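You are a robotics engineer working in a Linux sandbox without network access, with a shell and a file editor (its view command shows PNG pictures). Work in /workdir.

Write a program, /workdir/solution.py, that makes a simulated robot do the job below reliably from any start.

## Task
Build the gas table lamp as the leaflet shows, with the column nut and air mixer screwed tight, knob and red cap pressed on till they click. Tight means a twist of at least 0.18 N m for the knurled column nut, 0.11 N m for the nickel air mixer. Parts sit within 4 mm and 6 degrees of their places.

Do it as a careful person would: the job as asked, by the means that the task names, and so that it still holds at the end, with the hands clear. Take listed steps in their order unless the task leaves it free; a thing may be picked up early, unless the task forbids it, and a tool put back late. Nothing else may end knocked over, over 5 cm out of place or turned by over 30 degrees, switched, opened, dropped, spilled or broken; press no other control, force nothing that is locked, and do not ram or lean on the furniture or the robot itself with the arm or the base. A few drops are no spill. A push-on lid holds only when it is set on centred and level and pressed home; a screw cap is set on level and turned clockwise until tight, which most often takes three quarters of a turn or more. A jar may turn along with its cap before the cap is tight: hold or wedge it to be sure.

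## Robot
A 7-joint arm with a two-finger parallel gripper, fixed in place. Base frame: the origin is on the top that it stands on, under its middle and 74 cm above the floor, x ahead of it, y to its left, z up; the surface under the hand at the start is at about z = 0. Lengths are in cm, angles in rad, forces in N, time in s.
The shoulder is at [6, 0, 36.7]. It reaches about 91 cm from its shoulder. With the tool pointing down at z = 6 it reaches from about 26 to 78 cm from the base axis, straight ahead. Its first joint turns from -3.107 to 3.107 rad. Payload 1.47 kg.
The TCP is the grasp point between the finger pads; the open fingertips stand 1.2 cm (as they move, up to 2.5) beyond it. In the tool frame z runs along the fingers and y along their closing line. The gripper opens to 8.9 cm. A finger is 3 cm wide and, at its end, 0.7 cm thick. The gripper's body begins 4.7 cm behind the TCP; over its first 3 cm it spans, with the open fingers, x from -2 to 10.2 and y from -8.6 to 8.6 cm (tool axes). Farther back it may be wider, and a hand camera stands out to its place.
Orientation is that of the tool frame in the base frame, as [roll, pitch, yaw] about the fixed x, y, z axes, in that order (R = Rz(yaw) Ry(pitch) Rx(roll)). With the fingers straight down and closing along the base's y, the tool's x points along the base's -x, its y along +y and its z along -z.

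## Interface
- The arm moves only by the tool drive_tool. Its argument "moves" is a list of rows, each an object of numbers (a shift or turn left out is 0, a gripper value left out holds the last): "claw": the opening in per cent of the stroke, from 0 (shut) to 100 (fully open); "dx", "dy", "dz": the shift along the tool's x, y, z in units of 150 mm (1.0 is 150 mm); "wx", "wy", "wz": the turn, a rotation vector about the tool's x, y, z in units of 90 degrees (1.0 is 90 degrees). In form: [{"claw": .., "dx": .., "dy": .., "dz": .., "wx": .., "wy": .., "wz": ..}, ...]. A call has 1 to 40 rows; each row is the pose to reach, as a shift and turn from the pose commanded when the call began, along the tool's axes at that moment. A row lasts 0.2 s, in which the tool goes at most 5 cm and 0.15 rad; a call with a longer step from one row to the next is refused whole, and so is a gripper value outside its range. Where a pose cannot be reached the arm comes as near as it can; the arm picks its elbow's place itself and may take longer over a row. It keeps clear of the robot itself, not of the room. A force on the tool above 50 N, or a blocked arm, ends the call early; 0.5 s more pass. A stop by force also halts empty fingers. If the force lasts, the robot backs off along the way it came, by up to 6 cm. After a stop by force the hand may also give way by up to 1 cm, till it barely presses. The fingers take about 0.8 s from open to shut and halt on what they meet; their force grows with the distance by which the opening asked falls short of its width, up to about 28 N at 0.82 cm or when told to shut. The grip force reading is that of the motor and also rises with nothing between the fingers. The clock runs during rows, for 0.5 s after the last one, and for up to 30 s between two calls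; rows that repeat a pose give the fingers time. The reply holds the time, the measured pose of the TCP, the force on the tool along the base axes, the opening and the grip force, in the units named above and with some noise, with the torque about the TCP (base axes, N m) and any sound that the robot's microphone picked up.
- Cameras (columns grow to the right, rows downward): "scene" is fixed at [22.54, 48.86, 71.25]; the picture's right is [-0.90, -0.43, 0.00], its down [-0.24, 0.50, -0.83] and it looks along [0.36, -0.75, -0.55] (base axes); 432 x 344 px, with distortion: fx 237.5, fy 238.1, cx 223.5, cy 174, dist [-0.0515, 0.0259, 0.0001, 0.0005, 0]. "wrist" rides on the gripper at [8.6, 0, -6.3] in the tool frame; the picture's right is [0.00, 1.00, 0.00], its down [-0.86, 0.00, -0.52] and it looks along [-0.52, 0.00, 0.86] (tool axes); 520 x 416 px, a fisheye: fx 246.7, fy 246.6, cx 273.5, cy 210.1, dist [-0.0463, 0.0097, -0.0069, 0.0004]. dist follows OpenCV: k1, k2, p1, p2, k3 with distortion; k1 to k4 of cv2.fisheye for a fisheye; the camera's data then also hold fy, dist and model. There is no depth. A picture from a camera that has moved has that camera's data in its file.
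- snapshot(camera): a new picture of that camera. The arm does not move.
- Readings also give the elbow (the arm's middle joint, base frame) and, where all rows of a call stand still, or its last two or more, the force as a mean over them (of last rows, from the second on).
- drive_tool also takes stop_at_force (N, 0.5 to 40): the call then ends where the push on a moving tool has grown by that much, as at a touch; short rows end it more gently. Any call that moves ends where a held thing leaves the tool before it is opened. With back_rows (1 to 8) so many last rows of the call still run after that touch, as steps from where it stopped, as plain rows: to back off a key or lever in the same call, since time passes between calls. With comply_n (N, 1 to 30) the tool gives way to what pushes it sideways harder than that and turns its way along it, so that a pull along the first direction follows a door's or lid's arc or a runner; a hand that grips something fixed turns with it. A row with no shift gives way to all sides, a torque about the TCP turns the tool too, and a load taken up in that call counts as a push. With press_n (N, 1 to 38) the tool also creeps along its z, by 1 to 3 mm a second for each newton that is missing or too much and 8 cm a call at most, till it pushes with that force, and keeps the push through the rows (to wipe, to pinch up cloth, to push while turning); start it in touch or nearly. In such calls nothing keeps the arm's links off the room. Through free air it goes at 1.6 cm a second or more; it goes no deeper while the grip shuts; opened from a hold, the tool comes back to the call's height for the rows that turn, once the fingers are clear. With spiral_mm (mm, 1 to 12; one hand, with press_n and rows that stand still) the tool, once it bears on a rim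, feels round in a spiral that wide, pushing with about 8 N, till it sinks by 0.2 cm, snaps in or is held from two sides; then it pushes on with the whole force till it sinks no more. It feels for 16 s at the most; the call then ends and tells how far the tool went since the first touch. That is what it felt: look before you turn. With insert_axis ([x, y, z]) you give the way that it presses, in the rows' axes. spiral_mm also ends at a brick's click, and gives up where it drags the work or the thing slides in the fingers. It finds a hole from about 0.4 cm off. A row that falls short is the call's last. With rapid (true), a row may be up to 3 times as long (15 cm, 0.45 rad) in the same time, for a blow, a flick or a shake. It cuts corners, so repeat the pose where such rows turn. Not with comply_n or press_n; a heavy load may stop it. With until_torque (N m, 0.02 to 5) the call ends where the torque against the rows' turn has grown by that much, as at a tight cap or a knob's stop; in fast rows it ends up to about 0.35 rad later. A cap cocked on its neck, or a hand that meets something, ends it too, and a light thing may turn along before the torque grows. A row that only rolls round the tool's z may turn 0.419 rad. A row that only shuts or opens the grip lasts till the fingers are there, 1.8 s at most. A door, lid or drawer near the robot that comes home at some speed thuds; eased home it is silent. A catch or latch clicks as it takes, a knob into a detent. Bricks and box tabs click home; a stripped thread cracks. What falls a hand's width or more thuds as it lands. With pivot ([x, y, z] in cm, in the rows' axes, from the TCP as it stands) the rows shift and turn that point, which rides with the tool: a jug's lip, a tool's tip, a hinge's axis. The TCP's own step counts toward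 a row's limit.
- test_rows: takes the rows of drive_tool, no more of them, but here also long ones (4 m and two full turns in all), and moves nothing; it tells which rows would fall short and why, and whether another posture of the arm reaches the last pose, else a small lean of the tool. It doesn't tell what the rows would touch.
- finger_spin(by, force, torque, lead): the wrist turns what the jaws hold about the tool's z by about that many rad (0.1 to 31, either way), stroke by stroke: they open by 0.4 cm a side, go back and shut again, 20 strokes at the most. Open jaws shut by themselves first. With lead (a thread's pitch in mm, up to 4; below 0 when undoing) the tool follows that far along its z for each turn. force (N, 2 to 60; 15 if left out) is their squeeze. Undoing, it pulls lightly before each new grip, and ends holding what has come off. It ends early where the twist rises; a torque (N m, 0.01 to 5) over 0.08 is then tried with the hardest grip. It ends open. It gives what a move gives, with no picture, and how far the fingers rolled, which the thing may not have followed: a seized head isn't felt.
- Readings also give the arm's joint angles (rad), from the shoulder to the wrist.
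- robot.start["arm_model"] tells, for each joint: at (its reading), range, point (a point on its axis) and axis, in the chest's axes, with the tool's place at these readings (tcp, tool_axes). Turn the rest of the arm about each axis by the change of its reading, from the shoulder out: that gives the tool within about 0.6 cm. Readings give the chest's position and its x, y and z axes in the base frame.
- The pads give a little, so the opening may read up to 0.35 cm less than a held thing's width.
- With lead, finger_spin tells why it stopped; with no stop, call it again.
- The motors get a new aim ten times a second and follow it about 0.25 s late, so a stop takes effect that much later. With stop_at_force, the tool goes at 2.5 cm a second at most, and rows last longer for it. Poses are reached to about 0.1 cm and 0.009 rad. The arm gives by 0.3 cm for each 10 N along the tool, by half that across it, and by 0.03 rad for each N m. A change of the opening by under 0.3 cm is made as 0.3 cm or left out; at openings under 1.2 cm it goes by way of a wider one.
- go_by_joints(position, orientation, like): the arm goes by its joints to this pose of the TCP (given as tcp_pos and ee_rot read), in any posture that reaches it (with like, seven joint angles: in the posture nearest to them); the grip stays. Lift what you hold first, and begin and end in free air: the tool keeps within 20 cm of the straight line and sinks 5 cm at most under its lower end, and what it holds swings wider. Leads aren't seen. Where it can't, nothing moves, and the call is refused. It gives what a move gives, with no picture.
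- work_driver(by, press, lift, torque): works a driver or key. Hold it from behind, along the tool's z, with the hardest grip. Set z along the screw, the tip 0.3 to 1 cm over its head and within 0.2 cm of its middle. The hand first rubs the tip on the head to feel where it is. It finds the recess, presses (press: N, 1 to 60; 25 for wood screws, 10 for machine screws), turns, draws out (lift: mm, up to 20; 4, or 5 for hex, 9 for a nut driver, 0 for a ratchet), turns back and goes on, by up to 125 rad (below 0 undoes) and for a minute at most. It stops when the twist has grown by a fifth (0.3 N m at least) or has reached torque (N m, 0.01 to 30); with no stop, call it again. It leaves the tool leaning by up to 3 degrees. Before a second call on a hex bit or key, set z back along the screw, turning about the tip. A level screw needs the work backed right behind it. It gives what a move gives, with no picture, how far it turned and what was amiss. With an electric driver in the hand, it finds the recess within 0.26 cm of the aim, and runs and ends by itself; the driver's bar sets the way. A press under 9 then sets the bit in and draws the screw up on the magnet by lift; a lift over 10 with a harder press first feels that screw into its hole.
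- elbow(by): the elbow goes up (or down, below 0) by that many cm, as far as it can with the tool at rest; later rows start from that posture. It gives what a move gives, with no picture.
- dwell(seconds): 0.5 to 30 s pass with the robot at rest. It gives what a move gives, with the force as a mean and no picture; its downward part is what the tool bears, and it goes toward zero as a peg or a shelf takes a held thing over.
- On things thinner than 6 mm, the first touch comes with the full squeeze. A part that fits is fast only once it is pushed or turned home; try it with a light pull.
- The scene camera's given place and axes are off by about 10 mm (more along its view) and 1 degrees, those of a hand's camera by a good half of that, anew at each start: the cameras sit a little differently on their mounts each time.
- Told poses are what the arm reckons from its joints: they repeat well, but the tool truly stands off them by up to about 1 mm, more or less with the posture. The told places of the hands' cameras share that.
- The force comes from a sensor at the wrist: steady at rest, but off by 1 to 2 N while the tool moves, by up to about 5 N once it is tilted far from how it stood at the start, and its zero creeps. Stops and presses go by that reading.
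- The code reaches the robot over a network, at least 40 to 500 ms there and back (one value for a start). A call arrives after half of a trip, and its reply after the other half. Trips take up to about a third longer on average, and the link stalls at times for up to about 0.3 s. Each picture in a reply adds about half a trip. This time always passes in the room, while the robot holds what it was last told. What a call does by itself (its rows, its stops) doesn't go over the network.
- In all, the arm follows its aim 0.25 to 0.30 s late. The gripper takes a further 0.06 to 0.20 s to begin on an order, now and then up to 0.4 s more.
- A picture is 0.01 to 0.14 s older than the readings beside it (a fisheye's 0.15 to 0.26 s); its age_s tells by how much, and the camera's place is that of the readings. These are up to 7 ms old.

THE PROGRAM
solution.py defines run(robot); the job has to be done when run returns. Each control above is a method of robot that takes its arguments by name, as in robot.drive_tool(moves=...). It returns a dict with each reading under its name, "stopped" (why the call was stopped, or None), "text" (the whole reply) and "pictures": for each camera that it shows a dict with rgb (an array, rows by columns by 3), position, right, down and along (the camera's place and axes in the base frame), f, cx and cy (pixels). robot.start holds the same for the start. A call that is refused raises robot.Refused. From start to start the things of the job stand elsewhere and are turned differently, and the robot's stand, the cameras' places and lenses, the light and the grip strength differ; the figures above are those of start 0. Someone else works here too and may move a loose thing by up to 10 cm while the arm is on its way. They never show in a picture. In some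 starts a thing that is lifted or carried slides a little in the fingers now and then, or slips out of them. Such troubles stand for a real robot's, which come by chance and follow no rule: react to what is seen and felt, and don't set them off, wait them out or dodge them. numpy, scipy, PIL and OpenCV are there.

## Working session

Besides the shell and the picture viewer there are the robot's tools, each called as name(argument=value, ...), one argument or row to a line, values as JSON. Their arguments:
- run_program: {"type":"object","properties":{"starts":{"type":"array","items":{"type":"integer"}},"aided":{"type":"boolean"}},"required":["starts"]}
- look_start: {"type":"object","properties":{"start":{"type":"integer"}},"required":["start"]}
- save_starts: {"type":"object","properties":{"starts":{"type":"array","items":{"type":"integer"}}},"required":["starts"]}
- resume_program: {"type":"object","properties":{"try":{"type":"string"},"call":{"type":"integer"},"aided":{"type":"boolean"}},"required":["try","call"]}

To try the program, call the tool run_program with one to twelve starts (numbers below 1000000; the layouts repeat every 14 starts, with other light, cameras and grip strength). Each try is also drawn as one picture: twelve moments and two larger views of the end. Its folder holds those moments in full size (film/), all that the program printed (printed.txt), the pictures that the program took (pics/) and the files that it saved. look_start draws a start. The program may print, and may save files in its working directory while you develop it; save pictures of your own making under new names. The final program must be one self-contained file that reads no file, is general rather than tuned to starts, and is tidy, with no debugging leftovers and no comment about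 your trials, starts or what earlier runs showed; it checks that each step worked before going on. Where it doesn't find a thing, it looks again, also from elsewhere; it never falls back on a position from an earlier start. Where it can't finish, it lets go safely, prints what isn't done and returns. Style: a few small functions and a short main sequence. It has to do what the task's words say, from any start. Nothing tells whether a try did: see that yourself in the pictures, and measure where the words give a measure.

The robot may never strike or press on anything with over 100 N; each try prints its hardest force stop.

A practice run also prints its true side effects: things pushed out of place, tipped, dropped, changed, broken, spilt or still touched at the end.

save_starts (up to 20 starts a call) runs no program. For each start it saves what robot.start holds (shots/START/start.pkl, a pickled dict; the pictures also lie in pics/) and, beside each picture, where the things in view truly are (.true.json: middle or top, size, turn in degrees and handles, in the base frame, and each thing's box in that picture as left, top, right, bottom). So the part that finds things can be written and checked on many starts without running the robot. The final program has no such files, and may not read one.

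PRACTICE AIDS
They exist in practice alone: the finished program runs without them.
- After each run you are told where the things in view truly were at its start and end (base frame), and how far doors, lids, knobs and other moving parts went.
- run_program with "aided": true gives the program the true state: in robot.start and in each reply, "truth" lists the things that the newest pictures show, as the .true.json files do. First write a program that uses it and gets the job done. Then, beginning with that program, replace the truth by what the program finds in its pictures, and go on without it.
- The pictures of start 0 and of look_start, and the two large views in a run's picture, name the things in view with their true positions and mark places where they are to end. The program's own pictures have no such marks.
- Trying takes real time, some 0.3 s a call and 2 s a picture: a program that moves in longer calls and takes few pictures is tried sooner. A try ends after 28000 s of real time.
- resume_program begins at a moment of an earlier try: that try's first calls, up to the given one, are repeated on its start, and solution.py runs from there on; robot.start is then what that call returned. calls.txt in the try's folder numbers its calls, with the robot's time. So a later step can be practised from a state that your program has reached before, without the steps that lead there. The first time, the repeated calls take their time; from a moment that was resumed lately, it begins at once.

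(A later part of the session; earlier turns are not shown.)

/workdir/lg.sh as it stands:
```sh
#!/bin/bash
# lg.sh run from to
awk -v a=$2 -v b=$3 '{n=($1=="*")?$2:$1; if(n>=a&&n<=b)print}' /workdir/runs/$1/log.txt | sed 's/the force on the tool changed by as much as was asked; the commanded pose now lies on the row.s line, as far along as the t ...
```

```bash
cd /workdir && f(){ ./lg.sh $1 $2 $3 260 | sed -E 's/ J=.* g=/ g=/; s/ \[[^]]*\] F=/ F=/; s/; the commanded.*//'; echo; }; f 018_start19 505 509;  f 018_start3 132 138; f 018_start19 239 247; f 018_start19 327 336;  f 018_start3 290 299
```

```text
 505 shade crown:pick t=1041.4 [41.35 -21.55 3.2] F=[-0.4 -0.5 -0.2] M=[0.08 -0.06 0.01] g=7.1 0.0 
 506 shade crown:pick t=1043.1 [41.35 -21.56 3.21] F=[-0.2 -0.6 0.0] M=[0.09 -0.06 0.0] g=5.91 27.3 
* 506 shade crown:pick gap 5.91 grip [0. 0.02 2.31]
 508 shade crown:gripped t=1045.4 [41.3 -21.55 7.19] F=[-0.2 -0.6 -1.0] M=[0.09 -0.03 0.01] g=5.91 27.8 
* 508 shade crown:put grip 0.00 0 room 0.98
 509 shade crown:put t=1047.0 [41.25 -21.5 24.86] F=[-0.8 -1.0 -1.0] M=[0.15 -0.09 -0.01] g=0.26 2.3 stopped in row 5: the held thing left the tool
* 509 shade crown:put OFF [-0.05 -0.16 21.65] 0 [41.4 -21.5 1.5]
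* 509 shade crown:put TROUBLE it slipped out of the fingers

* 132 spindle:put whole [ 34.3 -37.14 0. ] 0.56 [0.63 0.53]
* 132 spindle:put mate [ 34.3 -37.15 0. ]
 133 spindle:lower t=232.4 [34.28 -37.05 13.72] F=[0.5 0.9 -0.5] M=[-0.14 0.08 0.0] g=2.49 27.6 
 134 spindle:lower t=233.4 [34.32 -37.17 13.69] F=[0.4 1.1 -0.7] M=[-0.16 0.05 0.0] g=2.49 27.7 
 135 spindle:lower t=237.7 [34.29 -37.2 10.46] F=[-0.1 1.4 0.7] M=[-0.13 0.05 0.01] g=2.49 28.1 stopped in row 18: FSTOP
* 135 spindle:lower down [ 34.28 -37.19 7.37] [-0.1 1.4 0.7]
 136 spindle:lower t=238.5 [34.29 -37.2 10.46] F=[0.4 1.4 -0.1] M=[-0.17 0.08 0.0] g=2.49 27.8 
 137 spindle:lower t=239.7 [34.29 -37.19 10.41] F=[0.4 0.8 -0.4] M=[-0.12 0.06 0.01] g=2.49 28.1 stopped in row 3: FSTOP
* 137 spindle:lower down [ 34.28 -37.18 7.32] [ 0.4 0.8 -0.4]
 138 spindle:lower t=240.5 [34.29 -37.2 10.44] F=[0.4 0.8 -0.6] M=[-0.12 0.07 0.01] g=2.49 27.3 
* 138 spindle:lower rest [-0.02 -0.04 4.35]

 239 column nut:lower t=391.3 [30.93 -37.23 13.73] F=[-0.2 0.2 -0.7] M=[-0.04 -0.05 0.0] g=2.57 27.9 
 240 column nut:lower t=393.9 [30.87 -37.2 13.02] F=[-0.7 0.7 0.3] M=[-0.01 -0.03 0.0] g=2.57 27.8 stopped in row 10: FSTOP
* 240 column nut:lower down [ 31.06 -37.5 9.96] [-0.7 0.7 0.3]
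 241 column nut:lower t=394.7 [30.87 -37.2 13.02] F=[-0.7 0.5 -0.2] M=[-0.01 -0.03 0.0] g=2.57 28.4 
 242 column nut:lower t=396.0 [30.87 -37.19 13.01] F=[-0.6 0.4 0.3] M=[0.01 -0.05 0.01] g=2.57 28.2 stopped in row 4: FSTOP
* 242 column nut:lower down [ 31.06 -37.49 9.95] [-0.6 0.4 0.3]
 243 column nut:lower t=396.8 [30.87 -37.19 13.01] F=[-0.5 0.4 0.1] M=[0.0 -0.06 0.01] g=2.57 28.0 
 245 column nut:lower t=403.2 [30.82 -37.15 12.57] F=[0.0 0.3 0.9] M=[0.0 -0.05 0.01] g=2.57 27.6 the tool went since the first touch: [-0.05 0.04 -0.43] | stopped in row 3: it sank and bears again
 246 column nut:lower t=404.6 [30.82 -37.15 12.57] F=[-0.3 0.2 1.1] M=[0.0 -0.06 0.01] g=2.57 27.7 stopped in row 4: FSTOP
* 246 column nut:lower down [ 31. -37.44 9.51] [-0.3 0.2 1.1]
 247 column nut:lower t=405.4 [30.82 -37.15 12.57] F=[-0.2 0.0 0.7] M=[0.0 -0.05 0.01] g=2.57 27.3 
* 247 column nut:lower rest [-0.1 0.08 -0.06]

* 327 mixing tube:put whole [ 31.05 -37.42 0. ] 0.63 [0.62 0.64]
* 327 mixing tube:put mate [ 31.09 -37.49 -0. ]
 328 mixing tube:lower t=770.4 [30.35 -37.72 19.3] F=[-0.2 -0.3 -0.6] M=[0.02 -0.04 0.03] g=1.35 28.1 
 329 mixing tube:lower t=773.0 [30.32 -37.67 18.64] F=[-0.3 0.0 -0.3] M=[0.09 -0.04 0.06] g=1.35 28.0 stopped in row 10: FSTOP
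* 329 mixing tube:lower down [ 31.1 -37.47 13.16] [-0.3 0. -0.3]
 330 mixing tube:lower t=773.8 [30.32 -37.68 18.64] F=[-0.2 0.2 -0.4] M=[0.09 -0.04 0.06] g=1.35 27.8 
 331 mixing tube:lower t=775.1 [30.32 -37.67 18.64] F=[-0.2 0.0 0.0] M=[0.08 -0.04 0.06] g=1.35 27.7 stopped in row 4: FSTOP
* 331 mixing tube:lower down [ 31.1 -37.48 13.16] [-0.2 0. 0. ]
 332 mixing tube:lower t=775.9 [30.32 -37.67 18.64] F=[-0.1 -0.1 -0.1] M=[0.07 -0.04 0.07] g=1.35 27.8 
 334 mixing tube:lower t=779.2 [30.3 -37.58 17.84] F=[-0.6 -0.7 0.0] M=[0.08 -0.06 0.07] g=1.35 27.8 the tool went since the first touch: [-0.03 0.1 -0.81] | stopped in row 3: it sank and bears again 
 335 mixing tube:lower t=780.8 [30.3 -37.59 17.84] F=[-0.6 -0.5 0.1] M=[0.08 -0.05 0.07] g=1.35 28.1 stopped in row 4: FSTOP
* 335 mixing tube:lower down [ 31.09 -37.38 12.36] [-0.6 -0.5 0.1]
 336 mixing tube:lower t=781.5 [30.3 -37.59 17.84] F=[-0.5 -0.6 0.1] M=[0.09 -0.04 0.07] g=1.35 28.3 
* 336 mixing tube:lower rest [ 0.01 0.11 -0.04]

* 290 mixing tube:put whole [ 34.31 -37.07 0. ] 0.56 [0.56 0.57]
* 290 mixing tube:put mate [ 34.35 -37.13 -0. ]
 291 mixing tube:lower t=695.0 [33.7 -37.36 19.27] F=[0.8 0.2 -0.1] M=[-0.04 0.13 0.01] g=1.41 28.0 
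 292 mixing tube:lower t=697.6 [33.68 -37.33 18.66] F=[-0.2 1.1 0.3] M=[-0.06 0.08 -0.03] g=1.41 28.2 stopped in row 10: FSTOP
* 292 mixing tube:lower down [ 34.33 -37.13 13.15] [-0.2 1.1 0.3]
 293 mixing tube:lower t=698.4 [33.69 -37.35 18.68] F=[0.2 1.4 0.0] M=[-0.08 0.1 -0.04] g=1.41 28.0 
 294 mixing tube:lower t=699.9 [33.67 -37.34 18.67] F=[0.1 1.2 0.4] M=[-0.08 0.09 -0.04] g=1.41 28.2 stopped in row 5: FSTOP
* 294 mixing tube:lower down [ 34.33 -37.14 13.16] [0.1 1.2 0.4]
 295 mixing tube:lower t=700.7 [33.68 -37.34 18.67] F=[0.0 1.1 0.4] M=[-0.07 0.08 -0.04] g=1.41 28.6 
 297 mixing tube:lower t=704.0 [33.6 -37.26 17.83] F=[0.5 0.8 0.9] M=[-0.12 0.08 -0.05] g=1.41 28.1 the tool went since the first touch: [-0.06 0.11 -0.83] | stopped in row 3: it sank and bears aga
 298 mixing tube:lower t=705.5 [33.59 -37.27 17.83] F=[0.2 0.8 1.2] M=[-0.11 0.09 -0.05] g=1.41 28.0 stopped in row 4: FSTOP
* 298 mixing tube:lower down [ 34.26 -37.06 12.32] [0.2 0.8 1.2]
 299 mixing tube:lower t=706.2 [33.59 -37.27 17.83] F=[0.3 0.9 1.1] M=[-0.12 0.13 -0.04] g=1.41 27.6 
* 299 mixing tube:lower rest [-0.09 0.07 -0.08]
```

```bash
cd /workdir && cat mk.sh && wc -l see.py const0.py dbg.py arm.py kit.py calib.py find.py plan.py job.py && cat arm.py kit.py
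```

```text
#!/bin/bash
# usage: mk.sh [resume_state] [until]
cd /workdir
( cat see.py const0.py dbg.py; echo "RESUME, UNTIL = '${1:+/workdir/$1}', '$2'  #DEBUG"; cat arm.py kit.py calib.py find.py plan.py job.py ) > solution.py
python3 -m py_compile solution.py
  149 see.py
    5 const0.py
   15 dbg.py
  129 arm.py
   69 kit.py
   60 calib.py
   87 find.py
   47 plan.py
  387 job.py
  948 total

# ---------------------------------------------------------------- the arm

class Trouble(Exception):
    """A step did not work."""


def hand_axes(bearing, lean):
    """Tool axes with the camera's side toward bearing and the fingers leaning that way (degrees)."""
    return Rotation.from_euler("xyz", [180, -lean, bearing], degrees=True).as_matrix()


def wrap(degrees):
    return (degrees + 180) % 360 - 180


def azimuth(point):
    return np.degrees(np.arctan2(point[1] - SHOULDER[1], point[0] - SHOULDER[0]))


def spare_reach(tcp, axes):
    """How far the wrist stays within the arm's reach and off its column in this pose."""
    x, y, _ = (SHOULDER - tcp) @ axes
    wrist = tcp + axes @ [*7.6 * unit(np.array([x, y])), -24.7] - SHOULDER
    return min(64.7 - np.linalg.norm(wrist), np.hypot(*wrist[:2]) - np.interp(tcp[2], [7, 14], [15, 18.5]))


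def within_reach(tcp, axes):
    outward = (tcp - SHOULDER) * [1, 1, 0]
    while spare_reach(tcp, axes) < 0:
        tcp = tcp + 0.05 * unit(outward) * np.sign(40 - np.linalg.norm(outward))
    return tcp


class Arm:
    """Moves in base coordinates; aim is the pose commanded.

    Of a held part, grip is its base in tool axes, width its width, and upright the lean at which it stands upright.
    """

    def __init__(self, robot):
        self.robot, self.mount, self.opening, self.clicks = robot, MOUNT, OPEN, 0
        self.grip, self.width, self.upright = np.zeros(3), None, 0
        self.read(robot.start)

    def read(self, reply):
        self.stopped, self.gap, self.joints = reply.get("stopped"), reply["finger_gap"], reply["joint angles"]
        self.tcp, self.force = np.array(reply["tcp_pos"]), np.array(reply["wrist_force"])
        self.axes = Rotation.from_euler("xyz", reply["ee_rot"]).as_matrix()
        self.aim, self.aim_axes = self.tcp, self.axes
        self.bearing = np.degrees(np.arctan2(self.axes[0, 1], -self.axes[1, 1]))
        self.lean = np.degrees(np.arcsin(self.axes[2, 0]))
        self.clicks += bool(re.search("heard:.*(snap|click)", reply["text"]))
        log(reply); held(self, reply)  #DEBUG

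    def base(self):
        return self.tcp + self.axes @ self.grip

    def holds(self):
        return self.width is not None and abs(self.gap - self.width) < 0.6 and "left the tool" not in str(self.stopped)

    def follow(self, poses, **options):
        """Drive through the poses, one a row; False if the arm was stopped on the way."""
        for first in range(0, len(poses), 40):
            start, rows = self.aim, []
            for tcp, axes in poses[first:first + 40]:
                turn = Rotation.from_matrix(self.aim_axes.T @ axes).as_rotvec() / (np.pi / 2)
                row = (100 * self.opening / OPEN, *(tcp - start) @ self.aim_axes / 15, *turn)
                rows.append(dict(zip(("claw", "dx", "dy", "dz", "wx", "wy", "wz"), map(float, row))))
            self.read(self.robot.drive_tool(moves=rows, **options))
            if self.width and not self.holds():
                raise Trouble("it slipped out of the fingers")
            if self.stopped and "stop_at_force" in options:
                way = unit(tcp - start)
                self.aim, self.aim_axes = start + way * (way @ (self.tcp - GIVE * self.force - start)), axes
            if self.stopped or np.linalg.norm(self.tcp - GIVE * self.force - tcp) > 0.8 or "press_n" in options:
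                return False
            trust = 0.2 * (np.linalg.norm(self.force) < 2)
            self.aim = tcp + trust * (self.tcp - tcp)
            self.aim_axes = axes @ (Rotation.from_matrix(axes.T @ self.axes) ** trust).as_matrix()
        return True

    def go(self, tcp, bearing=None, lean=None, step=4.0, rest=0, **options):
        """Move along a line, bent where it leaves the reach; the wrist turns within its range."""
        turn = lift = 0
        if bearing is not None:
            out, back = azimuth(tcp), azimuth(self.tcp)
            turn = wrap(bearing - out) - wrap(self.bearing - back) + wrap(out - back)
            lift = lean - self.lean
        count = int(max(np.linalg.norm(tcp - self.aim) / step, np.hypot(turn, lift) / 7)) + 1
        poses = [(self.aim, self.aim_axes)]
        for left in 1 - np.arange(1, count + 1) / count:
            axes = self.aim_axes if bearing is None else hand_axes(bearing - left * turn, lean - left * lift)
            last, goal = poses[-1][0], within_reach(tcp + left * (self.aim - tcp), axes)
            poses += [(point, axes) for point in np.linspace(last, goal, int(np.linalg.norm(goal - last) / 4.5) + 2)[1:]]
        return self.follow(poses[1:] + poses[-1:] * rest, **options)

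    def glide(self, *pose, **options):
        """A move that has to get through."""
        if not self.go(*pose, **options):
            raise Trouble(f"the arm fell short ({self.stopped})")

    def settle(self, place):
        """Bring the held part's base, or the TCP, to place; the joints move in steps, so it may take several goes."""
        for _ in range(4):
            miss = place - self.base()
            if np.hypot(*miss[:2]) < 0.06 and abs(miss[2]) < 0.1:
                break
            self.glide(self.aim + miss * (1 if np.linalg.norm(miss) > 0.3 else 0.7), step=0.4, rest=1, stop_at_force=6)

    def jaws(self, opening):
        self.opening, self.grip, self.width = opening, np.zeros(3), None
        self.follow([(self.aim, self.aim_axes)])

    def unwind(self):
        """Go back to the plain posture where joints on one line have turned against each other."""
        q, out = self.joints, azimuth(self.tcp)
        if abs(q[2]) > 1.0 or abs(q[4]) > 1.8:
            self.glide(self.aim + 6 * UP)
            like = np.array([np.radians(out), q[1] * np.cos(q[2]), 0, q[3], 0, q[5] * np.cos(q[4]), np.radians(wrap(out - self.bearing))])
            angles = Rotation.from_matrix(self.axes).as_euler("xyz")
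            with contextlib.suppress(self.robot.Refused):
                self.read(self.robot.go_by_joints(position=self.tcp.tolist(), orientation=angles.tolist(), like=like.tolist()))
            note("unwound", q, self.joints)  #DEBUG

    def look(self):
        reply = self.robot.snapshot(camera="wrist")
        SHOTS.append((TAG[0], reply["pictures"]["wrist"], self.tcp, self.axes, self.gap, self.mount, self.grip, reply.get("truth")))  #DEBUG
        return View(reply["pictures"]["wrist"], self.tcp, self.axes, self.gap, self.mount, fingers(self.gap))

# ---------------------------------------------------------------- the kit

# Half cross-sections as "radius,height": up the outside, over the top, down the bore.
PROFILES = {name: np.array([corner.split(",") for corner in text.split()], float) for name, text in {
    "foot": "6.58,0 6.58,.55 6,.9 5.5,1.2 3,1.5 .46,1.6 .46,10 .4,10.2 0,10.2 0,0",
    "rod": ".46,6 .46,10 .4,10.2 0,10.2 0,6",
    "valve": ".9,.8 .9,3.05 .5,3.05 .5,.8",
    "nipple": ".73,1.3 .73,2 .42,2 .42,3.2 .27,3.42 0,3.45 0,1.3",
    "holder": "1.15,0 1.15,1.15 .7,1.15 .7,0",
    "red cap": ".85,0 .85,1.7 0,1.9 0,0",
    "knob": ".35,0 .35,1.2 .6,1.2 .6,2 1.3,2 1.3,2.9 0,3 0,0",
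    "foot cover": "2.89,0 2.89,.65 1.8,1.13 .5,1.38 .5,0",
    "spindle": "1.3,0 1.3,.2 1.06,.45 1.28,1 1.08,1.6 1.22,1.8 1.22,2 .49,2 .49,0",
    "china ball": "1.1,0 1.85,.55 2.2,1.1 2.28,1.5 2.2,1.9 1.85,2.45 1.1,3 .5,3 .5,0",
    "collar": "1.38,0 1.4,.9 1.2,1 .52,.98 .52,0",
    "column nut": "1.3,0 1.3,1.33 .4,1.6 .4,2.35 .27,2.6 0,2.6 0,0",
    "air mixer": "1.6,0 1.6,.35 1.18,.37 1.18,2.78 .78,2.78 .7,0",
    "shutter ring": "1.48,0 1.5,1.6 1.24,1.57 1.24,0",
    "mixing tube": ".7,0 .7,1 1.18,1 1.18,2.3 .7,2.35 .7,4.75 .48,4.8 .48,0",
    "gallery": "2.95,0 2.95,.33 2.55,.33 2.55,1.62 2.3,1.62 2.28,.33 .7,.33 .7,0",
    "burner head": "1.33,0 1.35,.4 .98,.4 .98,1.9 .75,2 .75,0",
    "mantle": "1.34,0 1.35,1.18 1.25,1.2 1.2,3.5 .95,4.2 .55,4.75 0,5 0,0",
    "shade carrier": "6.48,0 6.5,.8 6.32,.75 6.2,.3 5.52,.3 5.52,0 2.95,0 2.95,1.12 2.58,1.12 2.58,0",
    "chimney": "2.2,0 2.2,10 1.97,10 1.97,0",
    "shade": "6.14,0 5.95,1.4 5.45,2.65 4.75,3.7 3.8,4.55 2.6,5.15 2.57,6.75 2.3,6.8 2.3,0",
    "shade crown": "2.95,0 2.95,1 2.85,1.2 2.28,1.2 2.28,0",
    "smoke cowl": "1.9,0 1.9,.8 2.4,.8 2.4,1.08 .68,2.05 .68,2.98 0,3.2 0,0",
}.items()}

# How a thing shows: the strength of its contour, then log red/green, log green/blue and log green.
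LOOKS = {
    "foot": (.65, .11, .14, 3.9), "red cap": (.66, .95, .24, 4.1), "knob": (.40, .09, .09, 3.7),
    "foot cover": (.73, .20, .60, 4.9), "spindle": (.60, .31, .52, 4.5), "china ball": (.70, -.56, -.46, 4.0),
    "collar": (.69, .32, .21, 4.7), "column nut": (.55, .18, .49, 4.8), "air mixer": (.54, .03, .05, 4.9),
    "shutter ring": (.58, .10, .29, 4.4), "mixing tube": (.40, .05, -.01, 3.5), "gallery": (.53, .16, .50, 5.0),
    "burner head": (.55, .38, .49, 4.1), "mantle": (.50, .04, .07, 5.1), "shade carrier": (.55, .12, .36, 4.8),
    "chimney": (.35, -.05, -.04, 4.6), "shade": (.53, -.93, .58, 4.4), "shade crown": (.68, .04, .04, 4.4),
    "smoke cowl": (.59, .52, .60, 4.5),
}
IN_HOLDER = ("knob", "mixing tube")
FITTINGS = {"valve": 6.2, "nipple": -5.2}
FELT = 0.9

# The leaflet's order. A part meets the piece it goes onto with its base at the height entry, is let go at rest
# and is home at seat. It is gripped where it has this width, with the fingers no lower than floor over its base.
Step = collections.namedtuple("Step", "onto entry rest seat width floor")
STEPS = {
    "red cap": Step("nipple", 3.45, 2.05, 1.95, 1.7, 0.4),
    "knob": Step("valve", 3.05, 2.1, 1.6, 2.6, 1.5),
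    "foot cover": Step("rod", 10.2, 3.5, 1.6, 5.8, 0.1),
    "spindle": Step("rod", 10.2, 3.0, 3.0, 2.5, 0.6),
    "china ball": Step("rod", 10.2, 5.0, 5.0, 4.55, 0.5),
    "collar": Step("rod", 10.2, 8.0, 8.0, 2.8, 0.2),
    "column nut": Step("rod", 10.2, 9.57, 9.0, 2.6, 0.3),
    "air mixer": Step("column nut", 11.6, 10.96, 10.6, 2.4, 0.7),
    "shutter ring": Step("air mixer", 13.4, 11.0, 11.0, 3.0, 0.3),
    "mixing tube": Step("air mixer", 13.4, 12.4, 12.4, 1.4, 2.6),
    "gallery": Step("mixing tube", 17.2, 14.7, 14.7, 5.15, 0.55),
    "burner head": Step("mixing tube", 17.2, 16.2, 16.2, 2.0, 0.7),
    "mantle": Step("burner head", 18.2, 16.6, 16.6, 2.7, 0.25),
    "shade carrier": Step("gallery", 16.35, 15.1, 15.1, 5.9, 0.5),
    "chimney": Step("gallery", 16.35, 15.1, 15.1, 4.4, 7.5),
    "shade": Step("chimney", 19.9, 15.3, 15.3, 5.35, 5.4),
    "shade crown": Step("chimney", 25.1, 21.2, 21.2, 5.9, 0.2),
    "smoke cowl": Step("chimney", 25.1, 24.3, 24.3, 1.4, 2.2),
}
PRESSED = ("red cap", "knob")
TORQUES = {"column nut": 0.26, "air mixer": 0.16}
```

```bash
cd /workdir && cat plan.py job.py
```

```text
# ---------------------------------------------------------------- choosing a grip

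GRIPS = [(turn, lean) for turn in range(-150, 151, 10) for lean in range(-24, 56, 4) if lean == 0 or abs(turn) <= 50]


def hold(name, lean):
    """Where the part's base lies in tool axes when it is gripped at this lean."""
    step, across = STEPS[name], -np.clip(lean / 45, -0.9, 0.9)
    height = step.floor + (1.5 - abs(across)) * np.sin(np.radians(abs(lean)))
    return np.array([across, 0, fingertip(step.width)]) - height * hand_axes(0, lean)[2]


def clearance(points, gap):
    """The least distance of points (tool axes) from fingers, knuckles, body and camera."""
    half, tip = gap / 2, fingertip(gap)
    boxes = np.array([[(-1.5, half, tip - 2), (1.5, half + 1.0, tip)], [(-1.6, half, tip - 4), (1.6, half + 1.8, tip - 2)],
                      [(-2, half, -9), (2, half + 4.1, tip - 4.5)], [(-2, 0, -9), (3.8, 4.5, -4.7)],
                      [(-4, 0, -30), (4, 5.5, -7.7)], [(3.8, 0, -10), (10.2, 2.5, -4.7)]])
    points = np.column_stack([points[:, 0], np.abs(points[:, 1]), points[:, 2]])[:, None]
    return np.maximum(boxes[:, 0] - points, points - boxes[:, 1]).max(2).min()


def surroundings(corners):
    """Points that the hand keeps off: the robot's plate, and a funnel round the trays for whatever stands outside."""
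    spots = lattice(np.arange(-40, 90, 1.5), np.arange(-110, 110, 1.5))
    outline = cv2.convexHull(np.float32(corners))
    outside = -np.array([cv2.pointPolygonTest(outline, spot, True) for spot in spots])
    funnel = np.column_stack([spots, 1.75 * (outside - 1)])[(outside > 1) & (outside < 16)]
    return np.vstack([funnel, lattice(np.linspace(0, PLATE[0], 15), np.linspace(-PLATE[1], PLATE[1], 28), [8, 10])])


def choose_grip(name, place, obstacles, choices):
    """Bearing and lean of the most upright of the (turn, lean) choices that is within reach and leaves room round the hand."""
    grips = []
    obstacles = obstacles[np.linalg.norm(obstacles - place, axis=1) < 28]
    for turn, lean in choices:
        axes = hand_axes(azimuth(place) + turn, lean)
        tcp = place - axes @ hold(name, lean)
        if spare_reach(tcp, axes) > 0.3:
            room = clearance((obstacles - tcp) @ axes, STEPS[name].width + 1.2)
            grips.append((min(room, 1.0) - abs(lean) / 60 - 0.4 * (lean != 0) - abs(turn) / 900, azimuth(place) + turn, lean))
            ROOM[grips[-1]] = room  #DEBUG
    if not grips:
        raise Trouble("it is out of reach")
    note("grip", max(grips)[1] - azimuth(place), max(grips)[2], "room", ROOM[max(grips)])  #DEBUG
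    return max(grips)[1:]

# ---------------------------------------------------------------- looking over the bench

class Bench:
    """Where the things stand, and which of them make up the lamp so far."""

    def __init__(self):
        self.places, self.trays, self.lamp = {}, [], {"foot", "rod", *FITTINGS}

    def top(self, names):
        return max([11] + [self.places[name][2] + height(name) for name in names])

    def near(self, place, distance):
        return [name for name, other in self.places.items() if np.hypot(*(other - place)[:2]) < distance]

    def stack(self, name):
        return [other for other in self.near(self.places[name], 1.5) if other in self.lamp]

    def obstacles(self, but):
        """Points on the other things, on the ground under what overhangs, and on the surroundings."""
        points = [place + rims(PROFILES[name]) - depth * UP for name, place in self.places.items() if name != but
                  for depth in np.arange(0, place[2] + 1, 4)]
        used = [place[:2] + rims([(radius(name) + 1.5, 0)])[:, :2] for name, place in self.places.items()]
        return np.vstack([surroundings(np.vstack([*self.trays, *used])), *points])

    def pieces(self, names):
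        """Cross-sections of pieces of the lamp, with heights counted from the table."""
        return [PROFILES[name] + [0, self.places[name][2]] for name in names]


def travel(arm, bench, tcp, bearing, lean):
    """Go up, across above everything, and down."""
    level = max(bench.top(bench.places) + 2 - min(-3, (arm.axes @ arm.grip)[2]), tcp[2])
    if arm.aim[2] < level - 0.5:
        arm.glide(np.r_[arm.aim[:2], level])
    arm.unwind()
    if tcp[2] < level:
        arm.glide(np.r_[tcp[:2], level], bearing, lean)
    arm.glide(tcp, bearing, lean, rest=2)


def withdraw(arm, bench):
    """Go slowly straight up till the fingers and their load are above what stands between them."""
    tops = [bench.places[name][2] + height(name) for name in bench.near(arm.tcp, 4)]
    lowest = min(arm.tcp[2] - 2.5, arm.base()[2])
    arm.glide(arm.aim + (max([lowest, *tops]) + 2 - lowest) * UP, step=1.0, rest=2)


def look_round(arm, bench, spot, turns=(-100, 0, 100), lean=0):
    """Pictures of a spot from several sides."""
    views = []
    for bearing in azimuth(spot) + np.array(turns):
        level = max(22, bench.top(bench.places) + 2 + max(3, arm.grip[2]))
        travel(arm, bench, np.r_[spot[:2], level] + 5 * hand_axes(bearing, 0)[:, 0], bearing, lean)
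        views.append(arm.look())
    return views


def look_down(arm, bench, place, bearing, lean, aside=0):
    """A picture from straight over place or beside it, with the hand and its load above all that stands near."""
    axes = hand_axes(bearing, lean)
    tcp = within_reach(place - axes @ (arm.mount[:3] + [0, aside, 0]), axes)
    tcp[2] = bench.top(bench.near(tcp, 17)) + 2 - min(-3, (axes @ arm.grip)[2])
    travel(arm, bench, tcp, bearing, lean)
    return arm.look()


def hover(arm, tcp, bearing, lean):
    if arm.aim[2] > tcp[2] + 1:
        arm.glide(np.r_[tcp[:2], arm.aim[2]])
    arm.glide(tcp, bearing, lean, rest=2)
    return arm.look()


def look_for_trays(arm):
    views = []
    for bearing in azimuth(arm.tcp) + np.array([0, 35, -35, 70, -70]):
        arm.glide(SHOULDER + 41 * hand_axes(bearing, 0)[:, 0], bearing, 10, rest=2)
        views.append(arm.look())
        trays = sorted(find_trays(views), key=lambda tray: np.linalg.norm(tray.mean(0)))
        if len(trays) == 2 and len(views) > 1:
            return trays, views
    raise Trouble("the two trays are not to be seen")


def place_fittings(views, bench, foot):
    """Note that the lamp stands at foot, and find which way its valve and nipple point."""
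    stacks = {name: bench.stack(name) for name in ("foot", *FITTINGS)}
    shapes = {name: Shape(bench.pieces(stacks[name])) for name in FITTINGS}
    tries = [{name: fit(views, shapes[name], foot + out * np.array([np.cos(turn), np.sin(turn), 0]), 0.3 * FLAT, (0.1,))
              for name, out in FITTINGS.items()} for turn in around(72)]
    best = max(tries, key=lambda fits: sum(score for _, score in fits.values()))
    for name, (place, _) in {"foot": (foot, 1), **best}.items():
        bench.places.update({piece: place + bench.places[piece] * UP for piece in stacks[name]})


def survey(arm, bench):
    """Find the trays, calibrate the camera and recognise the parts."""
    bench.trays, views = look_for_trays(arm)
    for turns in ((110, 0, -110), (-150, -55, 55)):
        views += look_round(arm, bench, bench.trays[0].mean(0), turns)
        views += look_round(arm, bench, np.mean(bench.trays, (0, 1)), (-130, -45, 45, 130), 15)
        views += look_round(arm, bench, bench.trays[1].mean(0), turns)
        arm.mount = calibrate(views)
        for view in views:
            view.set_mount(arm.mount, fingers(view.gap))
        bench.places = recognise(views, LOOKS, spots_within(np.vstack(bench.trays), 10 if bench.places else 1), {})
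        note(arm.mount, len(bench.places), sorted((round(float(m), 2), n) for m, n, p, a in MERITS if a)[:3])  #DEBUG
        if len(bench.places) == len(LOOKS):
            foot = bench.places["foot"]
            bench.places.update({name: foot + [out, 0, 0] for name, out in FITTINGS.items()}, rod=foot)
            return place_fittings(nearest(views, foot, 6), bench, foot)
        views = []
    raise Trouble("not found: " + ", ".join(set(LOOKS) - set(bench.places)))


def is_there(views, name, place, share=0.55):
    score = fit(views, standing(name), place, 0.4 * FLAT, (0.1,))[1]
    THERE.append(f"{name} {score / LOOKS[name][0]:.2f}")  #DEBUG
    return score > share * LOOKS[name][0]


def find_parts(arm, bench, spot):
    """Look at the loose parts round a spot, and find again those that were moved."""
    views = look_round(arm, bench, spot)
    lost = [name for name in bench.near(spot, 28) if name not in bench.lamp and not is_there(views, name, bench.places[name])]
    if lost:
        spots = spots_within([bench.places[name][:2] for name in lost], 14)
        known = {name: place for name, place in bench.places.items() if name not in lost and place[2] < 5}
        found = recognise(views, lost, np.vstack([spots, spots * [1, 1, 0]]), known)
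        note("search", [(n, bench.places[n], found.get(n)) for n in lost], [(n, round(float(m), 2)) for m, n, p, a in MERITS if a])  #DEBUG
        bench.places.update(found)


def find_lamp(arm, bench):
    """Look at the lamp from several sides and note where it stands now; gives the pictures."""
    views, shape = look_round(arm, bench, bench.places["foot"]), Shape(bench.pieces(bench.stack("foot")))
    spots = spots_within([bench.places["foot"][:2]], 14) * [1, 1, 0]
    foot, score = max((fit(views, shape, spot, 2.5 * FLAT, (0.3, 0.08, 0.02)) for spot in spots), key=lambda found: found[1])
    note("lamp", bench.places["foot"], foot, score)  #DEBUG
    if score < 0.2:
        raise Trouble("the lamp is not to be seen")
    place_fittings(views, bench, foot)
    return views


def over_seat(views, bench, name):
    """How high over its seat the part shows on the lamp; None if it does not show there."""
    step = STEPS[name]
    shape = Shape([PROFILES[name] + [0, step.seat]], bench.pieces(set(bench.stack(step.onto)) - {name}))
    middle = (step.entry - step.seat) / 2
    spans = [(middle + 0.3) * UP, 0.2 * views[0].axes[:, 1]]
    place, score = fit(views, shape, bench.places[step.onto] * [1, 1, 0] + middle * UP, spans, (0.1, 0.03))
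    note("over seat", place[2], score / LOOKS[name][0], [(t['foot_top_z'], t['tilt']) for t in true({"truth": SHOTS[-1][7]})])  #DEBUG
    return place[2] if score > 0.5 * LOOKS[name][0] else None


# ---------------------------------------------------------------- the job

def approach(arm, bench, name):
    """Bring the open hand over a part, following it if it was moved; gives the grip's bearing and lean."""
    doubted = None
    for attempt in range(5):
        place = bench.places[name]
        bearing, lean = choose_grip(name, place, bench.obstacles(name), GRIPS)
        arm.opening, views = OPEN, []
        THERE.clear()  #DEBUG
        for aside in (0, 9, -9):
            views.append(look_down(arm, bench, place, bearing, lean, aside))
            seen = is_there(views[-1:], name, place)
            if seen:
                break
        neighbours = [key for key in bench.near(place, 15) if key not in bench.lamp and views[0].shows(bench.places[key])]
        if not seen or not attempt and not all(is_there(views, key, bench.places[key], 0.3) for key in neighbours):
            note("there", *THERE)  #DEBUG
            find_parts(arm, bench, place)
            continue
        arm.opening = STEPS[name].width + 1.2
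        rise = (height(name) - STEPS[name].floor + 2.5) * UP
        views.append(hover(arm, place + rise - hand_axes(bearing, lean) @ hold(name, lean), bearing, lean))
        if is_there(views[-1:], name, place, 0.4) or place is doubted:
            bench.places[name] = fit(views, standing(name), place, 0.4 * FLAT, (0.06, 0.015))[0]
            note("there", *THERE)  #DEBUG
            return bearing, lean
        note("doubt", *THERE)  #DEBUG
        doubted = place
    raise Trouble("it is not to be found")


def pick(arm, bench, name):
    """Take the part from where it stands."""
    TAG[0] = name + ":pick"  #DEBUG
    bearing, lean = approach(arm, bench, name)
    place = bench.places[name]
    tcp = place - hand_axes(bearing, lean) @ hold(name, lean)
    arm.glide(tcp + 0.5 * UP, bearing, lean, step=0.4, stop_at_force=6)
    arm.go(tcp, bearing, lean, step=0.15, rest=1, stop_at_force=4)
    arm.jaws(0)
    note("gap", arm.gap, "grip", (place - arm.tcp) @ arm.axes)  #DEBUG
    if abs(arm.gap - STEPS[name].width) > 0.5:
        raise Trouble("the fingers missed it")
    arm.grip, arm.width, arm.upright = (place - arm.tcp) @ arm.axes * [1, 0, 1], STEPS[name].width, lean
    TAG[0] = name + ":gripped"; arm.look()  #DEBUG
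    arm.glide(arm.aim + 4 * UP, step=0.6)
    if place[0] - radius(name) < PLATE[0] + 1 and abs(place[1]) - radius(name) < PLATE[1] + 1:
        arm.glide(arm.aim + [PLATE[0] + 1 + radius(name) - place[0], 0, 0], step=1.0)


def line_up(arm, bench, name):
    """Bring the held part over the piece that it goes onto, and find that piece's axis."""
    TAG[0] = name + ":put"  #DEBUG
    step = STEPS[name]
    axis, stack = bench.places[step.onto] * [1, 1, 0], bench.stack(step.onto)
    turns = range(-50, 51, 10) if arm.upright < 22 else (-90, -70, 70, 90)  # a far lean must not line up with the forearm
    bearing, lean = choose_grip(name, axis + step.rest * UP, bench.obstacles(name), [(turn, arm.upright) for turn in turns])
    above = axis + (max(piece[:, 1].max() for piece in bench.pieces(stack)) + 2) * UP
    views = [look_down(arm, bench, axis, bearing, lean), hover(arm, above - hand_axes(bearing, lean) @ arm.grip, bearing, lean)]
    for view in views:
        view.hide(view.tcp + view.axes @ arm.grip + rims(PROFILES[name]) * [1.05, 1.05, 1] - 0.05 * UP)
    axis, score = fit(views, Shape(bench.pieces(stack)), axis, 0.8 * FLAT)
    note("whole", axis, score, [round(float(fit([v], Shape(bench.pieces(stack)), axis, 0.1 * FLAT, (0.05,))[1]), 2) for v in views])  #DEBUG
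    if score < 0.2:
        raise Trouble("the lamp is not where it stood")
    mate = Shape(bench.pieces([step.onto]), bench.pieces(set(stack) - {step.onto}))
    axis = fit(views, mate, axis, np.diag([0.12, 0.12, 0.3]), (0.06, 0.015))[0] * [1, 1, 0]
    note("mate", axis)  #DEBUG
    bench.places.update({piece: axis + bench.places[piece] * UP for piece in stack})
    return axis


def lower(arm, name):
    """Feel the held part straight down, slowly at the entry and near the end; gives the height that its base reaches."""
    step = STEPS[name]
    lowest = step.rest - 0.5 * (step.rest < step.seat + 1)
    for _ in range(6):
        start = arm.base()[2]
        heights = [start - 0.1]
        while heights[-1] > lowest + 0.05:
            heights.append(heights[-1] - (0.3 if step.rest + 0.6 < heights[-1] < step.entry - 0.4 else 0.1))
        poses = [(arm.aim + (z - start) * UP, arm.aim_axes) for z in heights]
        if arm.follow(poses, stop_at_force=14 if name in PRESSED else 6):
            break
        note("down", arm.base(), arm.force)  #DEBUG
        arm.glide(arm.tcp + 0.01 * arm.force * [1, 1, 0])
        if not step.rest + 0.12 < arm.base()[2] < start - 0.04:
            break
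    return arm.base()[2]


def put(arm, bench, name):
    """Set the held part on the lamp and open the fingers."""
    step, axis = STEPS[name], line_up(arm, bench, name)
    TAG[0] = name + ":lower"  #DEBUG
    arm.clicks = 0
    arm.settle(axis + (step.entry + 0.4) * UP)
    if lower(arm, name) > step.entry - 0.35:
        arm.look()  #DEBUG
        arm.follow([(arm.aim, arm.aim_axes)] * 3, press_n=6, spiral_mm=3, insert_axis=(-arm.aim_axes[2]).tolist())
        if lower(arm, name) > step.entry - 0.35:
            raise Trouble("it does not go in")
    note("rest", arm.base() - axis - step.rest * UP)  #DEBUG
    arm.jaws(step.width + 1.0)
    bench.places[name] = axis + step.seat * UP
    bench.lamp.add(name)


def screw(arm, bench, name):
    """Turn the part down its thread till it is tight."""
    TAG[0] = name + ":screw"  #DEBUG
    step = STEPS[name]
    tcp = np.r_[bench.places[name][:2], step.rest + hold(name, 0)[2]]
    if np.linalg.norm(arm.tcp - tcp) > 0.25 or abs(arm.lean) > 1.5:
        arm.jaws(step.width + 1.2)
        withdraw(arm, bench)
        travel(arm, bench, tcp + 3 * UP, azimuth(tcp), 0)
        arm.settle(tcp)
    for _ in range(5):
        arm.read(arm.robot.finger_spin(by=30, force=15, torque=TORQUES[name], lead=1.0))
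        if "torque asked" in str(arm.stopped):
            return arm.jaws(step.width + 1.2)
    raise Trouble("it does not get tight")


def press(arm, bench, name):
    """Push on the part with the shut fingertips, ever harder, till it has clicked home."""
    TAG[0] = name + ":press"  #DEBUG
    touch = np.r_[bench.places[name][:2], STEPS[name].rest + height(name) + fingertip(0)]
    bearing, _ = choose_grip(name, touch - 3 * UP, bench.obstacles(name), [(turn, 0) for turn in range(-60, 61, 10)])
    withdraw(arm, bench)
    arm.opening = 0
    travel(arm, bench, touch + 1.5 * UP, bearing, 0)
    arm.settle(touch + 0.6 * UP)
    arm.go(touch - 0.9 * UP, step=0.1, stop_at_force=4)
    for _ in range(12):
        if arm.clicks and arm.force[2] > 15 or arm.force[2] > 41 or arm.tcp[2] < touch[2] - 1:
            break
        arm.go(arm.aim - min(0.3, GIVE * (44 - arm.force[2])) * UP, step=0.1)
        note("pressed", arm.tcp[2] - touch[2], arm.force[2], arm.clicks)  #DEBUG
    arm.glide(touch + UP, step=0.3)
    if not arm.clicks:
        raise Trouble("it did not click")


def inspect(arm, bench, name):
    """See that the part sits on its seat."""
    TAG[0] = name + ":check"  #DEBUG
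    withdraw(arm, bench)
    if abs(arm.lean) > 1.5 or not arm.opening:
        arm.opening = STEPS[name].width + 1.2
        arm.glide(arm.aim + UP, arm.bearing, 0, rest=3)
    high = over_seat([arm.look()], bench, name)
    if high is None or high > 0.35:
        high = over_seat(find_lamp(arm, bench), bench, name)
    if high is None or high > 0.35:
        raise Trouble("it does not sit on its seat")


def take_stock(arm, bench, name):
    """After a mishap: get clear, and see where the lamp stands and whether the part is held, on it or loose."""
    TAG[0] = name + ":stock"  #DEBUG
    if not arm.holds():
        if arm.width:
            bench.places[name] = np.r_[arm.base()[:2], FELT]
        arm.jaws(STEPS[name].width + 1.2)
    withdraw(arm, bench)
    if np.hypot(*(arm.tcp - bench.places["foot"])[:2]) < 14:
        views = find_lamp(arm, bench)
        high = None if arm.holds() else over_seat(views, bench, name)
        bench.lamp.discard(name)
        if high is not None:
            bench.places[name] = np.r_[bench.places[STEPS[name].onto][:2], STEPS[name].seat + high]
            if high < 0.35 + 0.6 * (name in TORQUES or name in PRESSED):
                bench.lamp.add(name)


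def install(arm, bench, name):
    """One step of the leaflet; after a mishap it goes on from how things stand."""
    for attempt in range(6):
        try:
            if attempt:
                take_stock(arm, bench, name)
            if name not in bench.lamp:
                if not arm.holds():
                    pick(arm, bench, name)
                put(arm, bench, name)
            if name in TORQUES:
                screw(arm, bench, name)
            if name in PRESSED:
                press(arm, bench, name)
            return inspect(arm, bench, name)
        except Trouble as trouble:
            print(f"{name}: {trouble}")
            note("TROUBLE", trouble)  #DEBUG
    raise Trouble(f"the {name} could not be fitted")


def stand_clear(arm, bench, name):
    """Put a part that is still held back where it stood, and raise the open hand."""
    if arm.holds():
        withdraw(arm, bench)
        place = bench.places[name]
        bearing, lean = choose_grip(name, place, bench.obstacles(name), [(turn, arm.upright) for turn in range(-150, 151, 10)])
        tcp = place - hand_axes(bearing, lean) @ arm.grip
        travel(arm, bench, tcp + 3 * UP, bearing, lean)
        arm.go(tcp - 0.3 * UP, step=0.2, stop_at_force=4)
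        arm.jaws(STEPS[name].width + 1.2)
    withdraw(arm, bench)
    arm.glide(np.r_[arm.aim[:2], bench.top(bench.places) + 12])
    arm.jaws(OPEN)


def run(robot):
    robot = Counted(robot)  #DEBUG
    arm, bench, to_do = Arm(robot), Bench(), list(STEPS)
    try:
        survey(arm, bench)
        while to_do:
            pickle.dump((CALLS[0], arm.mount, arm.opening, bench.__dict__), open(f"state_{to_do[0].replace(' ', '_')}_{CALLS[0]}.pkl", "wb"))  #DEBUG
            if to_do[0] == UNTIL: break  #DEBUG
            install(arm, bench, to_do[0])
            to_do.pop(0)
    except (Trouble, robot.Refused) as trouble:
        print(f"Stopped: {trouble}. Not done: {', '.join(to_do)}.")
    finally: dump()  #DEBUG
    with contextlib.suppress(Trouble, robot.Refused):
        stand_clear(arm, bench, to_do and to_do[0])
    dump()  #DEBUG
```

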